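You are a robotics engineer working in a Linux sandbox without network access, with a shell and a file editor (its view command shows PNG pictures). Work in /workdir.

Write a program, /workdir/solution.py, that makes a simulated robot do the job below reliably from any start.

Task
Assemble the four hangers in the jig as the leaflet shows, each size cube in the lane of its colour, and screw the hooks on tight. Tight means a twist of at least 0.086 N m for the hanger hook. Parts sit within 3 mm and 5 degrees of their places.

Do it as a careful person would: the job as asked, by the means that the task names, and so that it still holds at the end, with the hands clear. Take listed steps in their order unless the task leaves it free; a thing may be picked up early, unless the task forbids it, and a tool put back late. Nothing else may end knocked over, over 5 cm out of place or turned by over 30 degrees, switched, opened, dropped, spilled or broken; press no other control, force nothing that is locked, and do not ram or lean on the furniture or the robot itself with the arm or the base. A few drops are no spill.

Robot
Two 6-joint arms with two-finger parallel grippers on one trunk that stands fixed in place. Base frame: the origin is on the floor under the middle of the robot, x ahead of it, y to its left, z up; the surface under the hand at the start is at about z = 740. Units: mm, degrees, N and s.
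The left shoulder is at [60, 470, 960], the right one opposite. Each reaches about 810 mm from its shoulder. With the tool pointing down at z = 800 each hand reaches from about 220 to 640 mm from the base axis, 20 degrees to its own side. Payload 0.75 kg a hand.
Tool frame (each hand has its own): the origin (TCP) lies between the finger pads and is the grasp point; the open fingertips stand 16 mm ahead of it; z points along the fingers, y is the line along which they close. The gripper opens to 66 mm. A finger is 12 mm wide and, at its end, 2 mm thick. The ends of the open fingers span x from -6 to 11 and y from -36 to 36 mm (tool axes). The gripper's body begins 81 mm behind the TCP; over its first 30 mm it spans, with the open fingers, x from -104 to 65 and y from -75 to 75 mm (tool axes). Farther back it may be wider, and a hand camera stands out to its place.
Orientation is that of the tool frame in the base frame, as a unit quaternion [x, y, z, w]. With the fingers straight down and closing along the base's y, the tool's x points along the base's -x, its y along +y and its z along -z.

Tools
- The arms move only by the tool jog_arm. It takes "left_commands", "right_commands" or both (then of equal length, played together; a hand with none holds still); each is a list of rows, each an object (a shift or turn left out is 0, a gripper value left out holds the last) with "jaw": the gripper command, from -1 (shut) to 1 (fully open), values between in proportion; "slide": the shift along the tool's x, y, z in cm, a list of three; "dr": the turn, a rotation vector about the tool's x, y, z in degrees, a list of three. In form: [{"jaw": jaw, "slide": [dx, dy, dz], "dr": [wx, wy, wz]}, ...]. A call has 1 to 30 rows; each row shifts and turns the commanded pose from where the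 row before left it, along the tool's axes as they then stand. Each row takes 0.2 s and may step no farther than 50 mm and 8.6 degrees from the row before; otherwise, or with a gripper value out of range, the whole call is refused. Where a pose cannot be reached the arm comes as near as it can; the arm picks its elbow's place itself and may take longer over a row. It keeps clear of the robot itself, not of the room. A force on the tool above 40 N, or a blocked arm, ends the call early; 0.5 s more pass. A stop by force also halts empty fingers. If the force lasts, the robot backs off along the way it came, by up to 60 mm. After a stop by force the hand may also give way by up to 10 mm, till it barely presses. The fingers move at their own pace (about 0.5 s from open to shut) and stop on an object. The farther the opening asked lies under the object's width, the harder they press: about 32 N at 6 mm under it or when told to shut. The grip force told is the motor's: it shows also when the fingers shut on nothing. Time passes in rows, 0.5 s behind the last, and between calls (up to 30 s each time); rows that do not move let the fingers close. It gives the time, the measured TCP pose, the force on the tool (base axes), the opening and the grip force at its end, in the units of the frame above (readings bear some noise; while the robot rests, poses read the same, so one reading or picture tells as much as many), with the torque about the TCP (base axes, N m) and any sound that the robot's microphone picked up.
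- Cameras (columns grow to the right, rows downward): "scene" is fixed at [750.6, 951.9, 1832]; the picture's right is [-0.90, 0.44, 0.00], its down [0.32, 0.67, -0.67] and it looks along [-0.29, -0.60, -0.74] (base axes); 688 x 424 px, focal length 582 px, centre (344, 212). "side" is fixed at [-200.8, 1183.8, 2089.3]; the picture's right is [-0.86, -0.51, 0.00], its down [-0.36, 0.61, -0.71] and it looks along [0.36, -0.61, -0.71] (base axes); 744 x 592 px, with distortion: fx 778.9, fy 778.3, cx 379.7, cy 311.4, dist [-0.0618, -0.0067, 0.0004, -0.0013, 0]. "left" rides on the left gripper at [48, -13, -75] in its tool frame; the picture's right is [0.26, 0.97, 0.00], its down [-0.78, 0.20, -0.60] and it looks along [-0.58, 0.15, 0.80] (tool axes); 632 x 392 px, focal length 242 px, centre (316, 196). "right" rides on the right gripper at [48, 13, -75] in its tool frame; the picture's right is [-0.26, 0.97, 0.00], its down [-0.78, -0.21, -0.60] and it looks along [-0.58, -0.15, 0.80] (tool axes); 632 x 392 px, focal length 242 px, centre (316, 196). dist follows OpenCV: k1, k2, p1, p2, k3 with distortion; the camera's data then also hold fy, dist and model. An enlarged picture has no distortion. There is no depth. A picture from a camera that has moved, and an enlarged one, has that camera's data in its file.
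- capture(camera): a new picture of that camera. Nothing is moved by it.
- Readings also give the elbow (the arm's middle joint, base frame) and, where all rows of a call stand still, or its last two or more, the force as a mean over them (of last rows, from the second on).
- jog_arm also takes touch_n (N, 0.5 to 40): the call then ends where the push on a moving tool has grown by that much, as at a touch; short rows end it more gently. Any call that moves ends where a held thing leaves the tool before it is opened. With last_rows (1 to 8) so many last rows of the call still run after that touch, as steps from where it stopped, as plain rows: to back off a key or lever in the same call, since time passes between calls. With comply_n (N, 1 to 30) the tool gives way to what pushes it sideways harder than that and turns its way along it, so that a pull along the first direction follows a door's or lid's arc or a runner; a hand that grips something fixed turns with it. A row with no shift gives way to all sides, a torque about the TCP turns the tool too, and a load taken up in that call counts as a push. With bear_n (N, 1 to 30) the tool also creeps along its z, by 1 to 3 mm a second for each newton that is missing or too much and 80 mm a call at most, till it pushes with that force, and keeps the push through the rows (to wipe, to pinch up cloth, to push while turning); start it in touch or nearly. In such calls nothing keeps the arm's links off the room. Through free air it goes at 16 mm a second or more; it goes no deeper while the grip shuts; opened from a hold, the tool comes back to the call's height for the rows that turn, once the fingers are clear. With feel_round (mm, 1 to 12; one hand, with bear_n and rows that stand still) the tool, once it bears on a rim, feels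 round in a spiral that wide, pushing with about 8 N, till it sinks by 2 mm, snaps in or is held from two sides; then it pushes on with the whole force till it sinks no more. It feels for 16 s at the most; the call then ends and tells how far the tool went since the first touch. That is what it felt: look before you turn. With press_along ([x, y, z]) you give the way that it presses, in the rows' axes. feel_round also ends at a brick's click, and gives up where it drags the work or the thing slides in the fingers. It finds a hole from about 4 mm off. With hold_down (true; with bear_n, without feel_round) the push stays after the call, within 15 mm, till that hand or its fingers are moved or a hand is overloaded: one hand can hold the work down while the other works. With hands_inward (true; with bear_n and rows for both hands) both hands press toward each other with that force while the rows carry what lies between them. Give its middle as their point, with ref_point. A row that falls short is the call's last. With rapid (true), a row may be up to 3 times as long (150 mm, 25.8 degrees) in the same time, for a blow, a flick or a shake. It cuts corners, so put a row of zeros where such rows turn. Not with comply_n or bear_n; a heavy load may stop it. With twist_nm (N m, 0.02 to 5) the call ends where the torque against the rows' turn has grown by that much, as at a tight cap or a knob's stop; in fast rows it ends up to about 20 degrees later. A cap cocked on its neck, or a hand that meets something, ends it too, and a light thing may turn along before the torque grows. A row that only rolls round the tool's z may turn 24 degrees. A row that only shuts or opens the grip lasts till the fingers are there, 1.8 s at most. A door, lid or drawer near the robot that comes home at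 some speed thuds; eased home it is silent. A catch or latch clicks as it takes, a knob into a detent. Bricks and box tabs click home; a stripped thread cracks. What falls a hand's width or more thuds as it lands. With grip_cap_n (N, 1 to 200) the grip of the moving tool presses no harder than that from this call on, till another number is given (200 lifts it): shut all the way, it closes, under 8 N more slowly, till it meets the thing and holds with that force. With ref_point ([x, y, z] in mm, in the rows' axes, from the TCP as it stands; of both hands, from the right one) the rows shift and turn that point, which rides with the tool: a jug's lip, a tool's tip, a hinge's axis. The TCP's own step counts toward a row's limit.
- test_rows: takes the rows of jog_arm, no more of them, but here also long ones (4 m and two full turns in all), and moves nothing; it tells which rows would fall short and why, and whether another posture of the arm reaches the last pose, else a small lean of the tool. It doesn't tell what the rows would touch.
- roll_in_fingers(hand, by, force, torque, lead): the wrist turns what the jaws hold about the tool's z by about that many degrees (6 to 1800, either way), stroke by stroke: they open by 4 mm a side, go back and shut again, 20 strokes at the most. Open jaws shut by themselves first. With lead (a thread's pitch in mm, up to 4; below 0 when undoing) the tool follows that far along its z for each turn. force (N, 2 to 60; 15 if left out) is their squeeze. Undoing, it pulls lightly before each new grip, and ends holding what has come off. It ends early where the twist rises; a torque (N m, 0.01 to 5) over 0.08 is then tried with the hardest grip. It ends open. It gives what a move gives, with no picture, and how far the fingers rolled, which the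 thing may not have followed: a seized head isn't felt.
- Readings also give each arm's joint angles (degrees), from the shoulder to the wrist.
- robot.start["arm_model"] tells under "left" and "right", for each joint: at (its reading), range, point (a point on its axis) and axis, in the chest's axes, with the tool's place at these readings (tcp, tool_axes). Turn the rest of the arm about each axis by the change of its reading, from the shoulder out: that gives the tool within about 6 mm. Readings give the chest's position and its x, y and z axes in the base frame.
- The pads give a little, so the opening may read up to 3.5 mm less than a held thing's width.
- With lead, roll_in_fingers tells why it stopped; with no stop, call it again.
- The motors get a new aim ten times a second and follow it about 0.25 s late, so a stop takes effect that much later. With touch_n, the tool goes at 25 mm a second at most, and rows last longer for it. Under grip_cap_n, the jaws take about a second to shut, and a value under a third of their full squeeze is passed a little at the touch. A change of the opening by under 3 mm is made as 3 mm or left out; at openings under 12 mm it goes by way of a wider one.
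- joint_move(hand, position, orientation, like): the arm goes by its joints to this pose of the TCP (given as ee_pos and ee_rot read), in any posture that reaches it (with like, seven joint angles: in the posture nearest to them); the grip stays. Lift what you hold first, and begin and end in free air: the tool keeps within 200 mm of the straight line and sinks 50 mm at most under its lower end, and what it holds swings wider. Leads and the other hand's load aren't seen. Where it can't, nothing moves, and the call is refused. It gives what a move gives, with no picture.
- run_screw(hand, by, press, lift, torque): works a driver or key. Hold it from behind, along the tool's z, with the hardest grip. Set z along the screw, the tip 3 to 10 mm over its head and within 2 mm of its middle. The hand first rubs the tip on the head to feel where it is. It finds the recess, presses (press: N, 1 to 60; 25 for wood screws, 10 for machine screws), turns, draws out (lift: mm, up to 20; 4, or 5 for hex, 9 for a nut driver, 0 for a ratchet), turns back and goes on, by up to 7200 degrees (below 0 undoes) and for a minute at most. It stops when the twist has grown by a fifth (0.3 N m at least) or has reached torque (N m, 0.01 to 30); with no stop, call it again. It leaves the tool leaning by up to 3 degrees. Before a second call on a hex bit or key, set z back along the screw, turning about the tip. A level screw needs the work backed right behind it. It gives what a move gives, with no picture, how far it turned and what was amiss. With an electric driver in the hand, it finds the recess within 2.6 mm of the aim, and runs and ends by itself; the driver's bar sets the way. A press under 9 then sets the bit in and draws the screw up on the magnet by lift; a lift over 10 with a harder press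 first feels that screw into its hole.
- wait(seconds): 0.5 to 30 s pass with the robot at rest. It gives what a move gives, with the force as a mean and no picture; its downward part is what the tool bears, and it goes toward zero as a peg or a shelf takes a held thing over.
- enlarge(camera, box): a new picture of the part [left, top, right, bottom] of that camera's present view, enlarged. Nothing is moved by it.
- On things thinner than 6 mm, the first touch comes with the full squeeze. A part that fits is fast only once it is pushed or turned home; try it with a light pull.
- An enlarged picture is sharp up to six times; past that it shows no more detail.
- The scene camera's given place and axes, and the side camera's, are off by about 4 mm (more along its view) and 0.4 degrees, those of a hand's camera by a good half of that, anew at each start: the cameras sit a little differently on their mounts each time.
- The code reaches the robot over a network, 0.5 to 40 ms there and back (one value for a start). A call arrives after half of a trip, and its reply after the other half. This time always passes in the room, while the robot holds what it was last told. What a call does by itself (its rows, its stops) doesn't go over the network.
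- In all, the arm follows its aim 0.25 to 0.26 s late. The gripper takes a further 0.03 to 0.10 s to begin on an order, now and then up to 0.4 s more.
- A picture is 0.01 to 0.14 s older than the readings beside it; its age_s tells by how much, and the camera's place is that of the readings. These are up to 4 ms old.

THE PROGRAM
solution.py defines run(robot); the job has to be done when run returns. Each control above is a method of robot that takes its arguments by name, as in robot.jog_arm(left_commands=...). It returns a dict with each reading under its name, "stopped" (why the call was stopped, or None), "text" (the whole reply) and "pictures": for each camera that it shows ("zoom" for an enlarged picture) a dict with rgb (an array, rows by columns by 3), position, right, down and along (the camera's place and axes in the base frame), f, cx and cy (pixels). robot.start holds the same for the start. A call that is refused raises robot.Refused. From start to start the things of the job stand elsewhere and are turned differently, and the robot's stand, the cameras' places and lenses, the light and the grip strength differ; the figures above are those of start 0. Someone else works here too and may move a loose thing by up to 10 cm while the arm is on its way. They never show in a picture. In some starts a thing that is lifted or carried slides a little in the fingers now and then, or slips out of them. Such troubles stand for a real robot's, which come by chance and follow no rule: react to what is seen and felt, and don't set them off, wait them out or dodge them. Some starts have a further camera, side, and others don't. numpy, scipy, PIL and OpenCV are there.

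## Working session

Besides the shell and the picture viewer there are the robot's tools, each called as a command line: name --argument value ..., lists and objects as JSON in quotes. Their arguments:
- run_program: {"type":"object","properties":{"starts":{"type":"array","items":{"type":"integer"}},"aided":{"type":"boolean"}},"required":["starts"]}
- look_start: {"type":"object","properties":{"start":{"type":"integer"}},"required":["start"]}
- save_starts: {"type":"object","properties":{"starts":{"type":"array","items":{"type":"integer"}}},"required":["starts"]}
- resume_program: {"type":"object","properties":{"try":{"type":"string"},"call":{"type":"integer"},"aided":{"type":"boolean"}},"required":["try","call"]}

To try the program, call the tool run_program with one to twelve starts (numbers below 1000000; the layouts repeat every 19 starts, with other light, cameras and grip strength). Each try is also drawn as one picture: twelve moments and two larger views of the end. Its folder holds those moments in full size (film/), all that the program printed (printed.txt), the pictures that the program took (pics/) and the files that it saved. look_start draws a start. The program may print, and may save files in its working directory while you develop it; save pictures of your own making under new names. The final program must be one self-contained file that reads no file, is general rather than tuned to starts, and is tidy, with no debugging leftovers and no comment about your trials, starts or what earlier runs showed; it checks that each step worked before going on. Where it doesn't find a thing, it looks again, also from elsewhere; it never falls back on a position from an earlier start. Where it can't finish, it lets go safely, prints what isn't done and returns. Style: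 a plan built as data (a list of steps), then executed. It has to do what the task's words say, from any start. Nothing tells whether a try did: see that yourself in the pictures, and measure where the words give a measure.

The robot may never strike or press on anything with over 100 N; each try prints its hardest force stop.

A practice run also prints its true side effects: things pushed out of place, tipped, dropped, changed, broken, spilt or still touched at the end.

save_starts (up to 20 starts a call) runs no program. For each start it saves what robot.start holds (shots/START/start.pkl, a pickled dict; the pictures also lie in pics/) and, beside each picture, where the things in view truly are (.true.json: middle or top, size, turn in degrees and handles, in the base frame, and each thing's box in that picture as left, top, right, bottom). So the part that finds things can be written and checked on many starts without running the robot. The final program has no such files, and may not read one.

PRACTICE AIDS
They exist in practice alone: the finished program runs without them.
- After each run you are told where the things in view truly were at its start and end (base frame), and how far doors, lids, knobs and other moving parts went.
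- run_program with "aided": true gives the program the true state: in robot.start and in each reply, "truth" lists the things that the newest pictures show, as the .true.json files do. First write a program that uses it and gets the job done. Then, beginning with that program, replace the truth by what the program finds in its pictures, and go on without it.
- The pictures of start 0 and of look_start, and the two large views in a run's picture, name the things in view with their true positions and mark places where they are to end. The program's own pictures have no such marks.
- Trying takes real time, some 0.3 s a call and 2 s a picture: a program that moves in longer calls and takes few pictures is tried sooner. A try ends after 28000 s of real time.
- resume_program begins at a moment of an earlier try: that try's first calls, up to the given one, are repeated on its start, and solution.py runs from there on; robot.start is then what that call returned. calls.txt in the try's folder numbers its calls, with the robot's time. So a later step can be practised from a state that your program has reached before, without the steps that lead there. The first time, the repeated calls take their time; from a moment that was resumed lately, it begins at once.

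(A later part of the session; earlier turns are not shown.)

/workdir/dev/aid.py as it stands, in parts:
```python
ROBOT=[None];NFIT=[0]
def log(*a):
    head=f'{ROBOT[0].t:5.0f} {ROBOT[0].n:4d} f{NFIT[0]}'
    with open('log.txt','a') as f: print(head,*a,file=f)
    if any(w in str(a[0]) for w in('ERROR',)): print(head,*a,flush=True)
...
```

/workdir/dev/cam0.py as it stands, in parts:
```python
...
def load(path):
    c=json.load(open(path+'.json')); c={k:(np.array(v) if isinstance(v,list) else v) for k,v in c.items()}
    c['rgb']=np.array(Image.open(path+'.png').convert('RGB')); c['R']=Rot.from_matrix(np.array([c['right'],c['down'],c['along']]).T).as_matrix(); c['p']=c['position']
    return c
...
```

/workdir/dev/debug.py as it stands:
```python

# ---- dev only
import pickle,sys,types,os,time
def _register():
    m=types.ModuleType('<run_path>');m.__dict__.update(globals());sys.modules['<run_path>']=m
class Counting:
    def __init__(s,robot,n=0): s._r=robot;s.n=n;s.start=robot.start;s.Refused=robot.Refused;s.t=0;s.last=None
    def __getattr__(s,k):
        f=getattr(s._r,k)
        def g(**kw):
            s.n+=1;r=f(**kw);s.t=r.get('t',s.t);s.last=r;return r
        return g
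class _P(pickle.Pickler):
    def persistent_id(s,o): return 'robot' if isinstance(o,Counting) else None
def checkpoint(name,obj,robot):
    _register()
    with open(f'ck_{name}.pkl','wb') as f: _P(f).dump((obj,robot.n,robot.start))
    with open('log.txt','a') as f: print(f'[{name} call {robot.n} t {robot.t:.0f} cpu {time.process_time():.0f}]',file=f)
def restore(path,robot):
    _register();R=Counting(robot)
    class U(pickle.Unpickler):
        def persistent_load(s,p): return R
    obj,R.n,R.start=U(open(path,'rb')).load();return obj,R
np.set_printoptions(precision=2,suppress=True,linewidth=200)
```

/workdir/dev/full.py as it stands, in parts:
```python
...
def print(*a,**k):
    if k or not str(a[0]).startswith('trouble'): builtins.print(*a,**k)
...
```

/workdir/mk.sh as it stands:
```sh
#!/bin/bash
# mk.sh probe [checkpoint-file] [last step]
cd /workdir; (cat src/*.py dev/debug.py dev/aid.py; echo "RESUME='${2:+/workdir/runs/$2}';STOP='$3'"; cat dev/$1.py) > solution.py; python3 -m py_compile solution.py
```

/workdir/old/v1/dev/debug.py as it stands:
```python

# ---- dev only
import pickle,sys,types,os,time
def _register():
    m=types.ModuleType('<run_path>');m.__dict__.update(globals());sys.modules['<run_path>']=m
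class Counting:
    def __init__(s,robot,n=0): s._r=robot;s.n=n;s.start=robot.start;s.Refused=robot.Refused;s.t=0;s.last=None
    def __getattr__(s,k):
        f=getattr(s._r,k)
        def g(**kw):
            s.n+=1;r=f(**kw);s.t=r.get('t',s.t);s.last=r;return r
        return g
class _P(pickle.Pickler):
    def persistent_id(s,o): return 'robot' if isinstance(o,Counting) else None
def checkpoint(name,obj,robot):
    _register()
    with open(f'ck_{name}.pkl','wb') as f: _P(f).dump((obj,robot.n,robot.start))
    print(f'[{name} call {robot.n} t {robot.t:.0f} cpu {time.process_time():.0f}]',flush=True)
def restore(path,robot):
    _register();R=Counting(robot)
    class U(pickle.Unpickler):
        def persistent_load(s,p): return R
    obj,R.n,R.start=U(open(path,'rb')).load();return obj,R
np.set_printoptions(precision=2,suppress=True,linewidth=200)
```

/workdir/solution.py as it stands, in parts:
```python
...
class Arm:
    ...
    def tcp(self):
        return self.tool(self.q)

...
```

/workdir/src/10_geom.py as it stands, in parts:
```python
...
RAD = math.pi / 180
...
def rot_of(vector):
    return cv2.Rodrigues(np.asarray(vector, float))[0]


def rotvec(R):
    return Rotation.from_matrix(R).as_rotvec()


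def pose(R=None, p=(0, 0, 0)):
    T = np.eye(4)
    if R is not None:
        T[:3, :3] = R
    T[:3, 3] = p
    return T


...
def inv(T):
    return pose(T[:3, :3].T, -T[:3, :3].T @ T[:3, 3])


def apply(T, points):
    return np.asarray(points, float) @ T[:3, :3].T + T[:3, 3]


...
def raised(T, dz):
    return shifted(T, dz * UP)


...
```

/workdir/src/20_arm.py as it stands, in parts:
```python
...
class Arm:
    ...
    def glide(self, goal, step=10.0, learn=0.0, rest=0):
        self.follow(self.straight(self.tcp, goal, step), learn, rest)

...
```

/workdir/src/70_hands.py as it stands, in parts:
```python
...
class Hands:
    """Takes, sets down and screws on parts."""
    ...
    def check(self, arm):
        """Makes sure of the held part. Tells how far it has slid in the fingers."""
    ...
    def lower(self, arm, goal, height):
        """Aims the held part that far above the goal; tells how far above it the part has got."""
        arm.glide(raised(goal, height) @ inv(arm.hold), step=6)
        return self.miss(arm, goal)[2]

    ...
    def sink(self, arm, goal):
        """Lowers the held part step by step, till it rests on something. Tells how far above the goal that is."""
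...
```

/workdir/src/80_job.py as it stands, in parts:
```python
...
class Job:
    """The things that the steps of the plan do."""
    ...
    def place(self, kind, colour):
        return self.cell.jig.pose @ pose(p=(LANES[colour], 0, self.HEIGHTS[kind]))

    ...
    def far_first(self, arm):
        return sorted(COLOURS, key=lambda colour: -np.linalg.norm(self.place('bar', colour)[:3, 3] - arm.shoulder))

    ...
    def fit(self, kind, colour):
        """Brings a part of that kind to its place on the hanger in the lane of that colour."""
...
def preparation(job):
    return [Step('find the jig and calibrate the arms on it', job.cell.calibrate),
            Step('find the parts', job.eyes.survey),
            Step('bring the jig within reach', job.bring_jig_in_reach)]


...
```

```bash
cd /workdir; cat src/60_plan.py; for r in 042_start111 042_start95 042_start98; do echo == $r; grep -n -B12 -A3 SHORT runs/$r/log.txt | cut -c1-150 | head -60; done
```

```text
# ---------------------------------------------------------------- choosing grips

TIP = np.array([2.5, 0.0, 16.0])        # the middle of the fingertips, in the tool frame
STEEPEST = 63 * RAD
LIFT, HEADROOM = 25.0, 17.0             # off the ground; above a stud before coming down


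def astride(point, R, depth):
    """The tool pose with these axes at which the fingertips reach that far beyond the point."""
    return pose(R, point + depth * R[:, 2] - R @ TIP)


def backed(T, distance):
    """The hand drawn back between its pads' planes, halfway between its own axis and straight up."""
    return shifted(T, distance * unit(UP - T[2, 1] * T[:3, 1] - T[:3, 2]))


@dataclass(eq=False)
class Grip:
    """A way to hold a part."""
    pose: np.ndarray        # of the tool, in the part's frame
    width: float            # between the pads
    opening: int            # of the jaws, on the way in and out
    cost: float = 0.0
    stem: bool = False      # the pads lie on a round stem along the part's z
    fine: bool = True       # sure enough for fitting the part


@dataclass
class Handling:
    """How a kind of part is taken and set down."""
    grips: list
    alike: list             # turns that leave the part as it was
    hover: float            # from how far the hand comes in
    entry: float            # how far above its place the part meets the stud or slot
    lead: tuple             # the point of the part that meets it
    play: float             # how far off that may be
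    slide: float            # how far the part may slide in the fingers and still be carried
    skew: float             # by how many degrees it may seem turned when it is in place


HANDLING = {
    'bar': Handling([Grip(astride((0, 0, 72), hand_axes(h, t), 8), 5, 24, 0.6 * math.sin(h) ** 2, True)
                     for h in degrees(0, 170, 10) for t in degrees(0, 60, 7.5)],
                    spins(2), 50, BLOCK_TOP, (0, 0, 0), 1.0, 16, 5),
    'yoke': Handling([Grip(astride((0, -y, z), hand_axes(90 * RAD, t), 9), 14, 32, (y - 15) ** 2 / 2000)
                      for y, z in ((15, 47), (30, 43), (45, 36), (60, 30)) for t in degrees(-30, 60, 5)]
                     + [Grip(A @ astride((0, -90, 15), hand_axes(90 * RAD, t), 8), 14, 32, 3, fine=False)
                        for A in spins(2) for t in degrees(0, 60, 15)],
                     spins(2), 50, STUD_TOP - BAR_TOP - 34, (0, 0, 34), 0.9, 9, 5),
    'cube': Handling([Grip(astride((0, 0, 0), hand_axes(0, t), 3.5), 16, 27) for t in degrees(-175, 180, 5)]
                     + [Grip(astride((0, 0, 0), rot_x(side * 90 * RAD) @ hand_axes(0, t), 3.5), 16, 27)
                        for side in (-1, 1) for t in degrees(0, 80, 10)],
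                     spins(4), 50, STUD_TOP - YOKE_TOP, (0, 0, -8), 0.9, 5, 6),
    'hook': Handling([Grip(astride((0, 0, 9), hand_axes(h, t), 4), 13, 28, 0, True)
                      for h in (0, math.pi) for t in degrees(-30, 55, 5)]
                     + [Grip(astride((0, 0, 8), hand_axes(h, t), 2.5), 13, 28, 1.5, True)
                        for h in degrees(90, 270, 180) for t in degrees(35, 60, 5)],
                     spins(1), 85, STUD_TOP - CUBE_TOP, (0, 0, 0), 1.0, 6, 18),
}


def pinches(part):
    """Where and along which line a part can be pinched, in its own frame; how thick it is there, and what that costs."""
    X, Y = np.eye(3)[:2]
    if part.kind == 'cube':
        return [((0, 0, 0), part.pose[:3, :3].T @ rot_z(a) @ Y, 19.5, 0) for a in degrees(0, 165, 15)]
    if part.kind == 'hook':
        return ([((0, 0, 8), rot_z(a) @ Y, 13, 0) for a in degrees(0, 150, 30)]
                + [(p, line, 3.7, 2) for p, way in zip(*skeleton(HOOK_WIRE[2:], 12)) for line in (Y, np.cross(way, Y))])
    if part.kind == 'bar':
        return ([((0, y, 6), line, width, abs(y) / 60) for y in (-85, -55, -25, 25, 55, 85) for line, width in ((X, 14), (UP, 12))]
                + [((0, 0, 45), line, 5, 1.5) for line in (X, Y)])
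    middles = [np.c_[np.zeros(5), side * YOKE[1:6, 0], YOKE[1:6, 1:].mean(1)] for side in (-1, 1)]
    return [((a + b) / 2, line, width, abs(b[1]) / 60) for row in middles for a, b in zip(row, row[1:])
            for line, width in ((X, 14), (unit(np.cross(b - a, X)), 23))]


def rough_grips(part, room):
    """Grips that suit the way the part lies, only for bringing it somewhere better."""
    own, grips = Obstacles([part]), []
    for point, line, width, cost in pinches(part):
        across, opening = part.pose[:3, :3] @ line, round(width + 15)
        down = unit(across[2] * across - UP)
        for side, tilt in product((-1, 1), degrees(-60, 60, 10 if part.kind == 'cube' else 15)) if abs(across[2]) < 0.75 else ():
            R = rot_of(tilt * across) @ np.c_[np.cross(side * across, down), side * across, down]
            for depth in (7, 5, 3.5, 2):
                T = astride(apply(part.pose, point), R, depth)
                points = apply(T, hand_points(opening))
                if own.clearance(points, 2) > 1.5 and room.clearance(points, 1) > 0.7:
                    flip = pose(rot_z(math.pi * (part.kind == 'yoke' and point[1] < 0)))      # to the end that fine grips leave free
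                    grips.append(Grip(flip @ inv(part.pose) @ T, width, opening, cost + 2 / depth, fine=False))
                    break
    return grips


def reach_cost(arm, T, *near):
    """What it costs the arm to bring the tool to T, and from there to some poses nearby."""
    tilt = math.acos(np.clip(-T[2, 2], -1, 1))
    postures = []
    for X in (T, *near):
        q = arm.joints(X) if tilt < STEEPEST else None
        if q is None or postures and abs(q - postures[0]).max() > 45 * RAD:
            return math.inf
        postures.append(q)
    return 1.5 * max(map(arm.strain, postures)) + 0.4 * (tilt / STEEPEST) ** 2


def squeeze_cost(room, T, opening, hover):
    """What it costs to bring the open hand in to T past the obstacles. The fingertips may brush the ground."""
    points = apply(T, hand_points(opening))
    fingers, body = points[:-len(HAND_BODY)], points[-len(HAND_BODY):]
    body_room = room.clearance(body, 20)
    if body_room < 6 or room.clearance(fingers + 1.3 * UP, 2) < 1.5:
        return math.inf
    way = [room.clearance(fingers + 5 * UP, 7)] + [room.clearance(apply(backed(T, share * hover), hand_points(opening)), 7)
                                                   for share in (0.3, 0.6)]
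    return math.inf if min(way) < 1.5 else 2 * (1 - body_room / 20) ** 2 + 3 * (1 - min(way) / 7) ** 2


def grip_cost(arm, grip, poses, rise, hover, room=None, like=None):
    """The least cost of the grip with the part at one of the poses, and that pose. Turning away from like costs extra."""
    best, costs = (math.inf, None), []
    for P in poses:
        T = P @ grip.pose
        costs.append(grip.cost / 2 + reach_cost(arm, T, backed(T, hover), raised(T, rise)) if T[2, 2] < 0 else math.inf)
        if like is not None and costs[-1] < math.inf:
            costs[-1] += 0.5 * max(gap(P, like)[1] - math.pi / 2, 0)
    for cost, k in sorted(zip(costs, range(len(poses)))):
        if room and cost < best[0]:
            cost += squeeze_cost(room, poses[k] @ grip.pose, grip.opening, hover)
        if cost < best[0]:
            best = cost, poses[k]
    return best


def clashes(holds):
    """For each pair of an arm and a grip with each other one: zero if both can hold the part at once, else infinity."""
    points = np.array([apply(grip.pose, np.concatenate([hand_points(40)[::6] - back * UP for back in (0, 40)])) for _, grip in holds])
    boxes = [box(*spans) for spans in HAND_BOXES] + [box((-12, 14), (-30, 30), (-15, 16)), box((-28, 28), (-55, 55), (-80, -15))]
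    rooms = {grip: Obstacles([fixture(grip.pose, *boxes)]) for _, grip in holds}
    apart = {grip: room.distances(points.reshape(-1, 3)).reshape(len(holds), -1).min(1) > 12 for grip, room in rooms.items()}
    free = np.array([apart[grip] & [arm is not other for other, _ in holds] for arm, grip in holds])
    return np.where(free & free.T, 0, math.inf)


@dataclass
class Leg:
    """One carry: an arm takes the part, lying at start, with a grip, lifts it by rise and leaves it at goal."""
    arm: Arm
    grip: Grip
    start: np.ndarray
    rise: float
    goal: np.ndarray
    end: str                # 'place', 'slot', 'ground', or 'air' for the other hand to take it
    cost: float             # of the whole way, later legs included


def first_leg(cell, part, goals, stops=()):
    """The first leg of the cheapest way to one of the goals, by way of stops (pose and end) where the grip may change."""
    how, room, rise = HANDLING[part.kind], cell.scenery(part), cell.way_out(part)
    givers = [arm for arm in cell.arms if arm.load is part]
    crowd = cell.obstacles(cell.other(givers[0]), part) if givers else room

    def at_start(arm, grip):
        poses = [part.pose @ A for A in how.alike if arm not in givers]
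        return grip_cost(arm, grip, poses, rise * (not givers), how.hover, crowd)

    rough = [hold for hold in product(cell.arms, rough_grips(part, crowd))] if stops and not givers else []
    starts = {hold: at_start(*hold) for hold in [*product(cell.arms, how.grips), *rough]}
    rough = sorted((hold for hold in rough if starts[hold][0] < math.inf), key=lambda hold: starts[hold][0])[:120]
    holds = [*product(cell.arms, how.grips), *rough]

    def station(poses, end):
        headroom = {'place': how.entry, 'slot': how.entry, 'ground': LIFT, 'air': -HEADROOM}[end] + HEADROOM
        found = [grip_cost(arm, grip, poses * (grip.fine or end in ('ground', 'air')), headroom, how.hover, room, starts[arm, grip][1])
                 for arm, grip in holds]
        return np.array([cost for cost, _ in found]), [(T, end) for _, T in found]

    to_go, targets = station(goals, 'place')
    stations = [station([T] if end == 'air' else [T @ A for A in how.alike], end) for T, end in stops]
    clash = clashes(holds) if any(end == 'air' for _, end in stops) else None
    for _ in range(3):
        for costs, ends in stations:
            onward = costs + to_go
            via = costs + 1.5 + ((clash + onward).min(1) if ends[0][1] == 'air' else onward.min())
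            targets = [new if better else old for new, old, better in zip(ends, targets, via < to_go)]
            to_go = np.minimum(via, to_go)
    totals = to_go + 1.5 + [starts[hold][0] for hold in holds]
    best = int(np.argmin(totals))
    return Leg(*holds[best], starts[holds[best]][1], rise, *targets[best], totals[best]) if totals[best] < math.inf else None


def resting_places(cell, part):
    """Poses on free, level ground: for each way to turn the part, some that both arms reach and one handy for each arm."""
    upright = degrees(0, 359 / len(HANDLING[part.kind].alike), 15 if part.kind == 'cube' else 45)
    rolls = {'cube': (90,), 'hook': (-94.6, 94.6)}.get(part.kind, ()) * bool(part.pose[2, 2] < 0.8)
    turns = [rot_z(a) for a in upright] + [rot_z(a) @ rot_x(roll * RAD) for roll in rolls for a in degrees(0, 330, 30)]
    spots = cell.ground(apply(cell.bench.pose, [(x, y, 0) for x in (-238, -185, -145, -50, 30) for y in range(-420, 100, 40)]))
    shared = sorted(spots, key=lambda p: max(np.linalg.norm(p - arm.shoulder) for arm in cell.arms) + 0.5 * abs(p[0] - 380))
    handy = [sorted(spots, key=lambda p: np.linalg.norm(p[:2] - (440, arm.shoulder[1] / 2))) for arm in cell.arms]
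    room = cell.scenery(part)

    def free(R, spots):
        shape = part_points(part.kind) @ R.T
        for spot in spots:
            T = pose(R, spot - shape[:, 2].min() * UP)
            halo = (T[:3, 3] + shape[:, None] + ring(8, 0, 4)).reshape(-1, 3)
            if (np.ptp(cell.ground(halo)[:, 2]) == 0 and apply(inv(cell.bench.pose), halo)[:, 0].min() > -258
                    and room.clearance(halo + 5 * UP, 5) > 4.5):
                yield T

    return [T for R in turns for T in [*islice(free(R, shared), 0, 5, 2), *(T for row in handy for T in islice(free(R, row), 1))]]


def meeting_places():
    """Poses above the jig at which a bar or a yoke can go from hand to hand."""
    turns = [(yaw, roll) for yaw in (60, 90, 120) for roll in (-55, -35, 0, 35, 55)] + [(0, 0), (0, 35), (0, -35)]
    return [pose(rot_z(yaw * RAD) @ rot_y(roll * RAD), (460, 0, 910)) @ A for yaw, roll in turns for A in spins(2)]


def fork_pose(top, heading, tilt, roll):
    """The hand astride the top of a hook's loop, which lies on the axis of the last joint."""
    R = hand_axes(heading, tilt, roll)
    return pose(R, top - 5 * R[:, 2])


def fork_stance(arm, top, room=None):
    """Cost, heading and tilt of the best stance from which the hand can roll a hook through half a turn."""
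    best = (math.inf, 0, 0)
    for tilt, turn in product(degrees(0, 45, 5), degrees(-45, 45, 15)):
        heading = arm.bearing(top) + turn
        poses = [fork_pose(top, heading, tilt, roll) for roll in degrees(-90, 120, 30)]
        cost = max(reach_cost(arm, T, backed(T, 35)) for T in poses[::len(poses) - 1])
        if room and cost < best[0]:
            free = min(room.clearance(arm.points(T, 66), 20) for T in poses)
            cost += math.inf if free < 5 else 2 * (1 - free / 20) ** 2
        best = min(best, (cost, heading, tilt))
    return best


def side_pinch(arms, cube, room):
    """The arm and the tool pose, from the side, that pinch a cube at this pose under its hook most easily."""
    def cost(arm, T):
        way = [T @ pose(p=-back * UP) for back in (0, 20, 40, 60)]
        return reach_cost(arm, *way) + max(squeeze_cost(room, X, 27, 0) for X in way)

    poses = [cube @ A @ astride((0, 0, 1), hand_axes(0, side * tilt), 3.5)
             for A in spins(4) for side in (-1, 1) for tilt in degrees(40, 60, 5)]
    options = [(cost(arm, T), arm, T) for arm, T in product(arms, poses)]
    least, arm, T = min(options, key=lambda option: option[0])
    if least == math.inf:
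        raise Trouble('there is no room to square the cube')
    return arm, T


def far_lane_cost(arm, jig):
    """What the hardest lane costs the arm that sets the yokes and the hooks, with the jig at this pose."""
    lane = max((jig @ pose(p=(x, 0, 0)) for x in LANES.values()), key=lambda T: np.linalg.norm(T[:3, 3] - arm.shoulder))

    def least(kind, height, count, rise):
        how, poses = HANDLING[kind], [raised(lane, height) @ A for A in spins(count)]
        return min(grip_cost(arm, grip, poses, rise, how.hover)[0] for grip in how.grips)

    return (least('yoke', BAR_TOP, 2, 60) + least('hook', CUBE_TOP, 24, 25)
            + fork_stance(arm, apply(lane, (0, 0, CUBE_TOP + LOOP_TOP)))[0])
== 042_start111
248-  637  451 f272 yoke green: left from [459.46  -1.58 907.7 ] to [ 507.97 -115.85  778.2 ] place tilt 61 55 cost 3.67 
249-  645  455 f273    measure yoke [ 1.78  2.04 -2.68] [2.24 1.2  1.06] 0.7 686 
250-  647  458 f274    measure yoke [-1.14 -2.6   1.03] [-1.18 -0.93 -0.64] 0.65 430 
251-  658  466 f278    hold yoke [ 0.61 -0.35 -0.64] [-0.36 -0.16 -0.29] 0.74 0.74 295 12.8 
252-  669  470 f282    hold yoke [ 0.64 -0.36 -0.86] [-0.52 -0.04 -0.38] 0.74 0.74 295 12.8 
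253-  674  474 f282    pair 41 0.1 [53.7 18. ]
254-  674  474 f283    stud [-0.65  0.66 -0.32] [-0.05  0.1   0.  ] 0.78 310 2
255-  676  477 f287    hold yoke [ 0.68 -0.43 -0.88] [-0.5  -0.   -0.45] 0.73 0.73 298 12.8 
256-  679  480 f287    peck [0. 0.] [ 0.18 -0.57] [ 0.26  0.71 -6.22] [-1.7  0.5  0.8]
257-  682  483 f287    down 10.8 [-0.67  0.36  9.53] [-2.6  2.4  1.8]
258-  683  484 f287    down 0.5 [ 0.66 -0.67  7.64] [-9.1 10.1  8. ]
259-  684  487 f291    hold yoke [ 0.79 -0.43 -0.82] [-0.47  0.02 -0.64] 0.78 0.78 298 12.8 
260:  684  487 f291    SHORT [-0.66  1.33  5.88]
261-  684  489 f295    hold yoke [ 0.72 -0.33 -0.8 ] [-0.49  0.05 -0.59] 0.79 0.78 296 12.8 
262-  687  491 f295    tour 227 0.66 [ 476.75 -254.81 1026.4 ]
263-  692  493 f297    jig seen [ 0.4   0.17 -0.58] [-0.01  0.04  0.01] 0.86 59
--
326-  902  653 f371    measure yoke [-3.21 -1.67 -2.28] [-0.31 -4.78  0.07] 0.69 380 
327-  905  656 f372    measure yoke [0.43 0.64 1.6 ] [-0.22 -0.23 -0.43] 0.69 457 
328-  909  661 f376    hold yoke [ 0.02 -0.97 -4.57] [-3.45  0.49 -0.51] 0.66 0.77 469 12.8 SLID
329-  911  664 f381    hold yoke [ 0.02 -1.01 -4.48] [-3.43  0.45 -0.5 ] 0.62 0.73 463 12.8 SLID
330-  917  668 f381    pair 86 0.06 [50.64 35.83]
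331-  917  668 f382    stud [-0.   -0.19 -1.33] [-0.13 -0.06 -0.  ] 0.78 201 2
332-  919  671 f387    hold yoke [ 0.07 -1.03 -4.5 ] [-3.46  0.36 -0.46] 0.63 0.72 465 12.8 SLID
333-  923  674 f387    peck [0. 0.] [-0.4  0.4] [ 0.11  0.31 -5.38] [0.4 0.3 0.9]
334-  927  678 f387    down 7.3 [0.4  0.38 8.97] [ 0.2 -1.4  3.9]
335-  928  679 f387    down -0.0 [ 0.79 -0.82  5.14] [-0.2 -2.3  9.7]
336-  930  680 f387    down -3 [ 0.9  -0.71  4.94] [-3.6 -5.7 16.5]
337-  930  683 f392    hold yoke [ 0.67 -2.4  -4.85] [-5.28 -0.48 -0.22] 0.57 0.67 433 12.8 SLID
338:  930  683 f392    SHORT [ 0.73 -0.49  4.74]
339-  930  685 f397    hold yoke [ 0.65 -2.61 -4.68] [-5.32 -0.49 -0.24] 0.6 0.68 437 12.8 SLID
340-  935  687 f397    tour 24 0.61 [482.76 145.31 980.16]
341-  941  689 f399    jig seen [ 0.53 -0.82 -0.61] [ 0.01 -0.02  0.05] 0.87 72
== 042_start95
192-  476  322 f205 yoke blue: right from [ 547.65 -320.48  752.24] to [558.75 -32.23 778.2 ] place tilt 40 40 cost 2.05 
193-  489  326 f206    measure yoke [-0.82  1.98  0.62] [0.35 0.19 0.16] 0.76 520 
194-  491  329 f207    measure yoke [-0.01 -1.    0.4 ] [-0.15 -0.09 -0.09] 0.76 445 
195-  495  334 f211    hold yoke [-0.04 -0.34  0.12] [ 0.04  0.42 -0.02] 0.6 0.6 311 13.3 
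196-  501  337 f215    hold yoke [ 0.05 -0.14  0.03] [0.03 0.32 0.03] 0.6 0.6 316 13.3 
197-  505  341 f215    pair 50 0.14 [33.05 18.  ]
198-  505  341 f216    stud [-0.34 -0.11 -0.52] [ 0.06 -0.03 -0.  ] 0.81 284 2
199-  507  344 f220    hold yoke [ 0.05 -0.09 -0.  ] [0.03 0.26 0.08] 0.61 0.64 307 13.3 
200-  511  349 f220    peck [0. 0.] [-0.24  0.26] [ -2.21  -1.2  -10.85] [2.7 0.8 0.1]
201-  515  352 f220    down 6.5 [-0.69  0.24  8.53] [-4.2 -2.2  3. ]
202-  516  353 f220    down -0.5 [1.14 1.05 6.25] [1.5 0.2 4.7]
203-  517  356 f224    hold yoke [-0.1  -0.29 -0.27] [-0.08 -0.21  0.94] 0.59 0.52 247 13.3 
204:  517  356 f224    SHORT [0.04 0.56 6.39]
205-  517  358 f228    hold yoke [-0.13 -0.18 -0.18] [ 0.03 -0.21  0.98] 0.58 0.52 248 13.3 
206-  520  360 f228    tour 172 0.83 [422.19 133.09 991.9 ]
207-  525  362 f230    jig seen [-0.06 -0.58 -0.31] [ 0.04 -0.    0.08] 0.88 190
--
250-  623  462 f271    measure yoke [-0.29 -0.99  3.35] [-0.07  0.48  0.25] 0.65 441 
251-  625  465 f272    measure yoke [ 0.55 -2.11 -1.12] [ 0.26 -0.87 -0.41] 0.68 525 
252-  630  470 f276    hold yoke [-1.2   0.97 -3.77] [ 0.61 -1.26 -0.01] 0.39 0.66 353 13.4 SLID
253-  632  473 f281    hold yoke [-1.27  2.27 -3.57] [ 0.13 -1.26  0.12] 0.39 0.73 329 13.4 SLID
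254-  636  477 f281    pair 63 0.14 [24.08 24.08]
255-  636  477 f282    stud [-0.07 -0.65 -1.36] [ 0.11  0.09 -0.  ] 0.78 240 2
256-  638  480 f287    hold yoke [-1.65  2.23 -3.48] [ 0.07 -0.89  0.16] 0.4 0.68 318 13.4 SLID
257-  641  482 f287    peck [0. 0.] [-0.56 -0.22] [ 0.33 -2.82 -8.01] [-1.4 -1.5 -0.1]
258-  644  485 f287    down 14.5 [ 1.83 -1.38 19.33] [-0.1 -1.8  5.1]
259-  645  486 f287    down 10.3 [ 3.36 -1.51 15.72] [-0.9 -2.2  7.1]
260-  647  487 f287    down 6.7 [ 4.67 -1.19 15.45] [-1.5 -4.1  8.3]
261-  648  490 f292    hold yoke [-1.95  4.8  -3.11] [ 1.6   0.46 -1.45] 0.32 0.61 348 13.4 SLID
262:  648  490 f292    SHORT [ 4.44  0.62 15.87]
263-  648  492 f297    hold yoke [-1.77  4.89 -3.05] [ 1.58  0.28 -1.48] 0.3 0.6 341 13.4 SLID
264-  651  494 f297    tour 118 0.74 [396.56 135.17 995.01]
265-  656  496 f299    jig seen [ 0.05 -0.49 -0.01] [ 0.03 -0.05 -0.07] 0.86 127
== 042_start98
196-  529  372 f217    measure yoke [-2.28 -2.38  1.33] [-0.62  0.57 -0.3 ] 0.63 342 
197-  541  382 f221    hold yoke [0.39 1.26 0.27] [-0.11 -0.38 -0.09] 0.74 0.75 281 13.0 
198-  550  386 f225    hold yoke [ 0.4   1.09 -0.04] [-0.15 -0.37 -0.12] 0.78 0.78 279 13.0 
199-  556  390 f225    pair 27 0.09 [51.26 24.08]
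200-  556  390 f226    stud [-1.08  0.72 -0.41] [-0.19 -0.13 -0.  ] 0.78 241 2
201-  557  393 f230    hold yoke [ 0.36  1.13 -0.07] [-0.2  -0.31 -0.11] 0.77 0.78 281 13.0 
202-  562  398 f230    peck [0. 0.] [-0.42  0.86] [ 1.72 -0.69 -1.69] [ 0.4 -0.3  0.8]
203-  564  401 f230    peck [ 0.  -0.5] [ 0.1  -0.86] [ 0.02 -0.44 -3.12] [-0.1  1.4  1.9]
204-  568  404 f230    down 19.7 [ 2.93  0.33 23.32] [0.4 0.1 0.4]
205-  570  406 f230    down 5.4 [0.66 0.5  7.92] [-6.5  6.7  5.4]
206-  571  407 f230    down -1.1 [0.8  0.39 7.51] [-9.8  8.5 10.1]
207-  572  410 f234    hold yoke [0.37 1.2  0.22] [ 0.08 -0.19 -0.17] 0.76 0.77 278 13.0 
208:  572  410 f234    SHORT [0.26 0.59 8.43]
209-  572  412 f238    hold yoke [0.39 1.21 0.22] [ 0.09 -0.21 -0.18] 0.77 0.78 276 13.0 
210-  575  414 f238    tour 205 0.9 [ 587.52 -149.11 1027.48]
211-  585  417 f240    jig seen [-0.31  0.75 -0.45] [-0.06 -0.06 -0.19] 0.75 110
```

```bash
cd /workdir; cat dev/probe11.py; python3 - <<'E'
import json,glob
f=sorted(glob.glob('shots/0/pics/*scene*.true.json')+glob.glob('shots/0/*scene*.true.json'))[0]
d=json.load(open(f));print(type(d))
for t in (d if isinstance(d,list) else d.get('things',d))[:30]: print(str(t)[:230])
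E
cat src/50_cell.py
```

```text
def run(robot):
    (job,done),robot=restore(RESUME,robot);ROBOT[0]=robot
    C=job.cell;arm=C.left;C.park(arm)
    rnd=np.random.default_rng(0);out=[];shown=0
    while len(out)<260:
        q=np.array([rnd.uniform(-30,90),rnd.uniform(-70,30),rnd.uniform(132,172),rnd.uniform(-60,60),rnd.uniform(10,110),rnd.uniform(-120,120)])*RAD
        T=arm.links(q)[2]
        if T[2,2]>-.45 or C.obstacles(arm).clearance(arm.bulk(q))<5: continue
        path=np.linspace(arm.aim,q,30);rows=[]
        for a,b in zip(path,path[1:]):
            m=inv(arm.links(a)[2])@arm.links(b)[2];rows.append({'slide':(m[:3,3]/10).tolist(),'dr':(rotvec(m[:3,:3])/RAD).tolist()})
        r=robot.test_rows(left_commands=rows)
        out.append((arm.aim.copy(),q,r['text']))
    pickle.dump(out,open('reach.pkl','wb'))
    q=np.array([61,-57.5,163,-23.7,80.5,17])*RAD
    print(robot.jog_arm(left_commands=arm.rows(list(np.linspace(arm.q,q,20))))['text'])
    print(robot.jog_arm(left_commands=[{},{}])['text'][:600])
<class 'dict'>
{'name': 'hanger jig', 'centre': [454.0, -40.0, 771.0], 'size': [270.0, 256.0, 38.0], 'yaw': -88.0, 'tilt': 0, 'foot_top_z': [752.0, 790.0], 'box': [218, 141, 354, 253]}
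{'name': 'hanger bar', 'centre': [435.0, 283.0, 799.0], 'size': [250.0, 14.0, 94.0], 'yaw': -90.0, 'tilt': 0, 'foot_top_z': [752.0, 846.0], 'box': [321, 247, 375, 336]}
{'name': 'hanger yoke', 'centre': [435.0, -323.0, 781.0], 'size': [250.0, 14.0, 58.0], 'yaw': -90.0, 'tilt': 0, 'foot_top_z': [752.0, 810.0], 'box': [237, 103, 271, 155]}
{'name': 'red size cube', 'centre': [382.0, 469.0, 748.0], 'size': [16.0, 16.0, 16.0], 'yaw': 131.0, 'tilt': 0, 'foot_top_z': [740.0, 756.0], 'box': [404, 344, 413, 356]}
{'name': 'hanger bar', 'centre': [490.0, 283.0, 799.0], 'size': [250.0, 14.0, 94.0], 'yaw': -90.0, 'tilt': 0, 'foot_top_z': [752.0, 846.0], 'box': [299, 255, 351, 346]}
{'name': 'hanger yoke', 'centre': [490.0, -323.0, 781.0], 'size': [250.0, 14.0, 58.0], 'yaw': -90.0, 'tilt': 0, 'foot_top_z': [752.0, 810.0], 'box': [220, 108, 252, 161]}
{'name': 'yellow size cube', 'centre': [395.0, 380.0, 760.0], 'size': [16.0, 16.0, 16.0], 'yaw': -56.0, 'tilt': 0, 'foot_top_z': [752.0, 768.0], 'box': [378, 310, 388, 321]}
{'name': 'hanger bar', 'centre': [545.0, 283.0, 799.0], 'size': [250.0, 14.0, 94.0], 'yaw': -90.0, 'tilt': 0, 'foot_top_z': [752.0, 846.0], 'box': [277, 263, 327, 356]}
{'name': 'hanger yoke', 'centre': [545.0, -323.0, 781.0], 'size': [250.0, 14.0, 58.0], 'yaw': -90.0, 'tilt': 0, 'foot_top_z': [752.0, 810.0], 'box': [201, 113, 232, 168]}
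{'name': 'green size cube', 'centre': [389.0, 310.0, 760.0], 'size': [16.0, 16.0, 16.0], 'yaw': -170.0, 'tilt': 0, 'foot_top_z': [752.0, 768.0], 'box': [365, 284, 375, 296]}
{'name': 'hanger bar', 'centre': [600.0, 283.0, 799.0], 'size': [250.0, 14.0, 94.0], 'yaw': -90.0, 'tilt': 0, 'foot_top_z': [752.0, 846.0], 'box': [254, 272, 302, 367]}
{'name': 'hanger yoke', 'centre': [600.0, -323.0, 781.0], 'size': [250.0, 14.0, 58.0], 'yaw': -90.0, 'tilt': 0, 'foot_top_z': [752.0, 810.0], 'box': [183, 118, 213, 176]}
{'name': 'blue size cube', 'centre': [359.0, 398.0, 760.0], 'size': [16.0, 16.0, 16.0], 'yaw': 12.0, 'tilt': 0, 'foot_top_z': [752.0, 768.0], 'box': [397, 310, 407, 322]}
{'name': 'hanger hook', 'centre': [355.0, -225.0, 789.0], 'size': [44.0, 13.0, 75.0], 'yaw': 0.0, 'tilt': 0, 'foot_top_z': [752.0, 827.0], 'box': [284, 122, 299, 145]}
{'name': 'hanger hook', 'centre': [355.0, -293.0, 789.0], 'size': [44.0, 13.0, 75.0], 'yaw': 0.0, 'tilt': 0, 'foot_top_z': [752.0, 827.0], 'box': [275, 108, 290, 131]}
{'name': 'hanger hook', 'centre': [355.0, -361.0, 789.0], 'size': [44.0, 13.0, 75.0], 'yaw': 0.0, 'tilt': 0, 'foot_top_z': [752.0, 827.0], 'box': [267, 95, 281, 117]}


# ---------------------------------------------------------------- the workplace

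class Cell:
    """What is known of the workplace, and moves that keep clear of it."""

    def __init__(self, robot):
        self.robot = robot
        self.left, self.right = self.arms = [Arm(robot, 'left'), Arm(robot, 'right')]
        self.things = [fixture(np.eye(4), box((0, 1200), (-900, 900), (0, TABLE_Z)),
                               box((-200, 182), (-610, 610), (0, 838)),
                               *[box(*[(c - 62, c + 62) for c in arm.shoulder[:2]], (838, 960)) for arm in self.arms])]
        self.unknown = fixture(np.eye(4), box((0, 1200), (-900, 900), (0, 850)), box((660, 1200), (-420, 220), (0, 1000)))
        self.things.append(self.unknown)
        self.jig = self.bench = None
        self.jig_yaw = 0.0      # as it was found
        self.hangers = {colour: {} for colour in COLOURS}       # the parts that are in place, by kind

    def mounted(self):
        return [part for hanger in self.hangers.values() for part in hanger.values()]

    def move_jig(self, T):
        """Takes note that the jig, and what it holds, is at another place."""
        shift = flat_pose((*T[:2, 3], FLOOR_Z), yaw_of(T)) @ inv(self.jig.pose)
        for thing in [self.jig] + self.mounted():
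            thing.pose = shift @ thing.pose

    def ground(self, places):
        """The places, set down on the table, the tray or the jig's floor."""
        heights = np.full(len(places), TABLE_Z if self.bench else TRAY_Z)
        for thing, top in ((self.bench, TRAY_Z), (self.jig, FLOOR_Z)):
            if thing:
                corners, local = thing.pieces[0].corners, apply(inv(thing.pose), places)
                heights[((local > corners.min(0) - 4) & (local < corners.max(0) + 4))[:, :2].all(1)] = top
        return np.c_[places[:, :2], heights]

    def rested(self, part):
        """The part's pose, with its lowest point on the ground if it is near it; a cube's with a face flat on it."""
        T, up = part.pose, max(np.r_[part.pose[:3, :3].T, -part.pose[:3, :3].T], key=lambda axis: axis[2])
        if part.kind == 'cube' and up[2] > math.cos(8 * RAD):
            T = pose(swing(up, UP) @ T[:3, :3], part.place)
        rise = self.ground(part.place[None])[0, 2] - apply(T, part_points(part.kind))[:, 2].min()
        return raised(T, rise) if abs(rise) < 4 else part.pose

    def way_out(self, part):
        """How far the part has to go straight up to be clear of everything."""
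        room, points = self.scenery(part), apply(part.pose, part_points(part.kind))
        return next((rise for rise in range(25, 100, 6) if room.clearance(points + rise * UP, 8) > 7), 100)

    def buried(self, part):
        """Whether another part lies over this one."""
        room, points = self.scenery(part), apply(part.pose, part_points(part.kind))
        return min(room.clearance(points + rise * UP, 1) for rise in range(8, 40, 6)) < -3.5

    def loose(self):
        return [thing for thing in self.things if thing.kind in HANDLING and thing not in self.mounted()]

    def backdrop(self):
        """All that is known to be in the pictures, with the paint of the tray and of the jig's floor."""
        return ([thing for thing in self.things if thing.kind not in ('fixture', 'bench')]
                + [fixture(self.bench.pose, *TRAY), fixture(self.jig.pose, *PATCHES, *STICKERS)])

    def other(self, arm):
        return self.right if arm is self.left else self.left

    def scenery(self, *but):
        return Obstacles([thing for thing in self.things if thing not in but])

    def around(self, arm, *but):
        """Everything that the arm may hit, the other arm included."""
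        other = self.other(arm)
        return [thing for thing in self.things if thing not in (arm.load, other.load, *but)] + other.body() + (
            [] if other.load in but else other.carried())

    def obstacles(self, arm, *but):
        return Obstacles(self.around(arm, *but))

    def detours(self, arm, goal):
        """Lists of postures on the way to the goal: ever higher arches, and ever wider swerves."""
        ends, arches, swerves = [(q, arm.tool(q)[2, 3]) for q in (arm.q, goal)], [], []
        for rise in (0, 20, 40, 60, 80, 100, 125, 150, 200, 250, 310):
            top = min(z for _, z in ends) + rise
            via = [arm.lifted(q, top - z) for q, z in ends if top > z]
            if all(q is not None for q in via):
                arches.append(via)
        random = np.random.default_rng(0)
        for spread in np.linspace(8, 30, 120) * RAD:
            swerve, rise = random.normal(size=6) * spread, random.uniform(20, 120)
            first, last = (arm.lifted(q, rise) for q, _ in ends)
            if first is not None and last is not None:
                swerves.append([first, np.clip((first + last) / 2 + swerve, *arm.limits.T), last])
        return arches, swerves

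    def route(self, arm, goal):
        """The most direct way to the goal that keeps clear of everything, as joint vectors."""
        room = self.obstacles(arm)
        ends = [(arm.tool(q), room.clearance(arm.bulk(q))) for q in (arm.q, goal)]

        def clear(q):
            margin = min([ample] + [0.8 * tight - 1 + 0.2 * gap(arm.tool(q), T)[0] for T, tight in ends])
            return room.clearance(arm.bulk(q), 27) > margin

        arches, swerves = self.detours(arm, goal)
        for ample, via in [*product((26, 16), arches), *product((20, 12), swerves), *product((8,), arches)]:
            path = []
            for a, b in zip([arm.q] + via, via + [goal]):
                length, angle = gap(arm.tool(a), arm.tool(b))
                path += [a + share * (b - a) for share in eased(max(length / 36, angle / (7 * RAD), abs(b - a).max() / (9 * RAD)))]
            if all(map(clear, via + path + [(a + b) / 2 for a, b in zip([arm.q] + path, path)])):
                return path
        raise Trouble(f'no clear way for the {arm.side} arm')

    def travel(self, arm, goal):
        arm.travel(self.route(arm, goal))

    def park(self, arm):
        side = np.sign(arm.shoulder[1])
        T = pose(hand_axes(0, 0), (arm.shoulder[0] + 260, arm.shoulder[1] - 30 * side, 1030))
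        if gap(arm.tcp, T)[0] > 20:
            self.travel(arm, arm.posture(T))

    def make_room(self, arm):
        if not self.other(arm).load:
            self.park(self.other(arm))

    def free_views(self, arm, postures, margin=30):
        room = self.obstacles(arm)
        return [q for q in postures if arm.strain(q) < 0.7 and room.clearance(arm.bulk(q), margin) >= margin]

    def find_jig(self, arm):
        """Looks round from above till the empty jig is seen."""
        for heading, reach in product((50, 35, 65), (470, 380)):
            R = hand_axes(-np.sign(arm.shoulder[1]) * heading * RAD, 10 * RAD)
            self.travel(arm, arm.joints(pose(R, (arm.shoulder + reach * unit(-R[:, 0] * (1, 1, 0))) * (1, 1, 0) + 990 * UP)))
            view = look(arm)
            found = measure_empty_jig(view)
            if found:
                return sighting(arm, view, *found), found[0]
        raise Trouble('the jig is not to be seen')

    def calibrate(self):
        """Finds the jig, and from pictures of it how the hands truly stand at given readings."""
        self.jig = self.jig or Thing('jig', np.eye(4))
        sightings = []
        for arm in self.arms:
            self.park(arm)
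            arm.reset_aim()
        for arm in reversed(self.arms):
            first, rough = self.find_jig(arm)
            own = [first]
            jig = adjust(own, rough)[0]
            options = self.free_views(arm, viewpoints(arm, apply(jig, (0, 25, 0)), (-40, -20, 0, 20, 40), (10, 22, 34, 46),
                                                      (-50, -25, 0, 25, 50), (240, 310)), 25)
            visited = [arm.q]
            while len(own) < 8 and len(visited) < 15:
                spread = np.array([min(np.linalg.norm(q - old) for old in visited) for q in options])
                near = np.array([np.linalg.norm(q - arm.q) for q in options])
                visited.append(options[int(np.argmax(spread - 0.35 * near))])
                self.travel(arm, visited[-1])
                view = look(arm)
                found = measure_empty_jig(view)
                if found:
                    own.append(sighting(arm, view, *found))
                    jig = adjust(own, jig)[0]
            self.park(arm)
            sightings += own
        self.jig.pose, misfits = adjust(sightings, jig)
        log('misfits', misfits.round(1))
        self.jig_yaw = yaw_of(self.jig.pose)
        self.things.append(self.jig)
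```

```bash
cd /workdir; cat > dev/probe12.py <<'E'
def run(robot):
    robot=ROBOT[0]=Counting(robot);job=Job(robot);H=job.hands
    for st in preparation(job): st.act()
    colour=job.far_first(job.cell.right)[0]
    job.fit('bar',colour)
    seated=Hands.seated
    def tr(name):
        J=[t for t in robot.last['truth']] if robot.last.get('truth') else []
        P=job.place('bar',colour)[:3,3]
        c=[t for t in J if name in t['name'] and np.linalg.norm(np.array(t['centre'][:2])-P[:2])<(200 if 'jig' in name else 25)]
        return (c[0]['centre'],c[0]['yaw'],c[0]['tilt']) if c else None
    def trials(self,arm,goal):
        if arm.load.kind!='yoke': return seated(self,arm,goal)
        G=[(0,0,0,0,0)]+[(p,0,y,0,0) for p in(-3,-1.5,0,1.5,3) for y in(-2,-1,0,1,2)]+[(0,r,0,0,0) for r in(-3,-1.5,1.5,3)]+[(0,0,0,0,d) for d in(-4,-2,2,4,0)]+[(0,0,0,d,0) for d in(-2,2,0)]
        for p,r,y,dx,dy in G:
            T=goal@pose(p=(dx,dy,46))@pose(rot_of(np.array([p,r,y])*RAD))@pose(p=(0,0,-46))
            arm.glide(raised(T,21)@inv(arm.hold),step=6,rest=1)
            arm.glide(raised(T,19)@inv(arm.hold),rest=1)
            before=rotvec((inv(goal)@arm.tcp@arm.hold)[:3,:3])/RAD;m0=arm.moment.copy()
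            h=self.sink(arm,T)
            X=inv(goal)@arm.tcp@arm.hold
            log('TRIAL',(p,r,y,dx,dy),'h %.1f'%h,'before',before,'after',rotvec(X[:3,:3])/RAD,'at',apply(X,(0,0,46))[:2],'M',goal[:3,:3].T@(arm.moment-m0),'F',goal[:3,:3].T@arm.force)
            if h>2.6:
                self.lower(arm,T,h);h0=arm.hold.copy();self.check(arm)
                log('   TRUTH',tr('yoke'),tr('bar'),tr('jig'),'hold moved',rotvec((inv(h0)@arm.hold)[:3,:3])/RAD)
        arm.glide(raised(goal,19)@inv(arm.hold),step=6,rest=1)
        return seated(self,arm,goal)
    Hands.seated=trials
    job.fit('yoke',colour)
E
./mk.sh probe12
```

```text
(no output)
```

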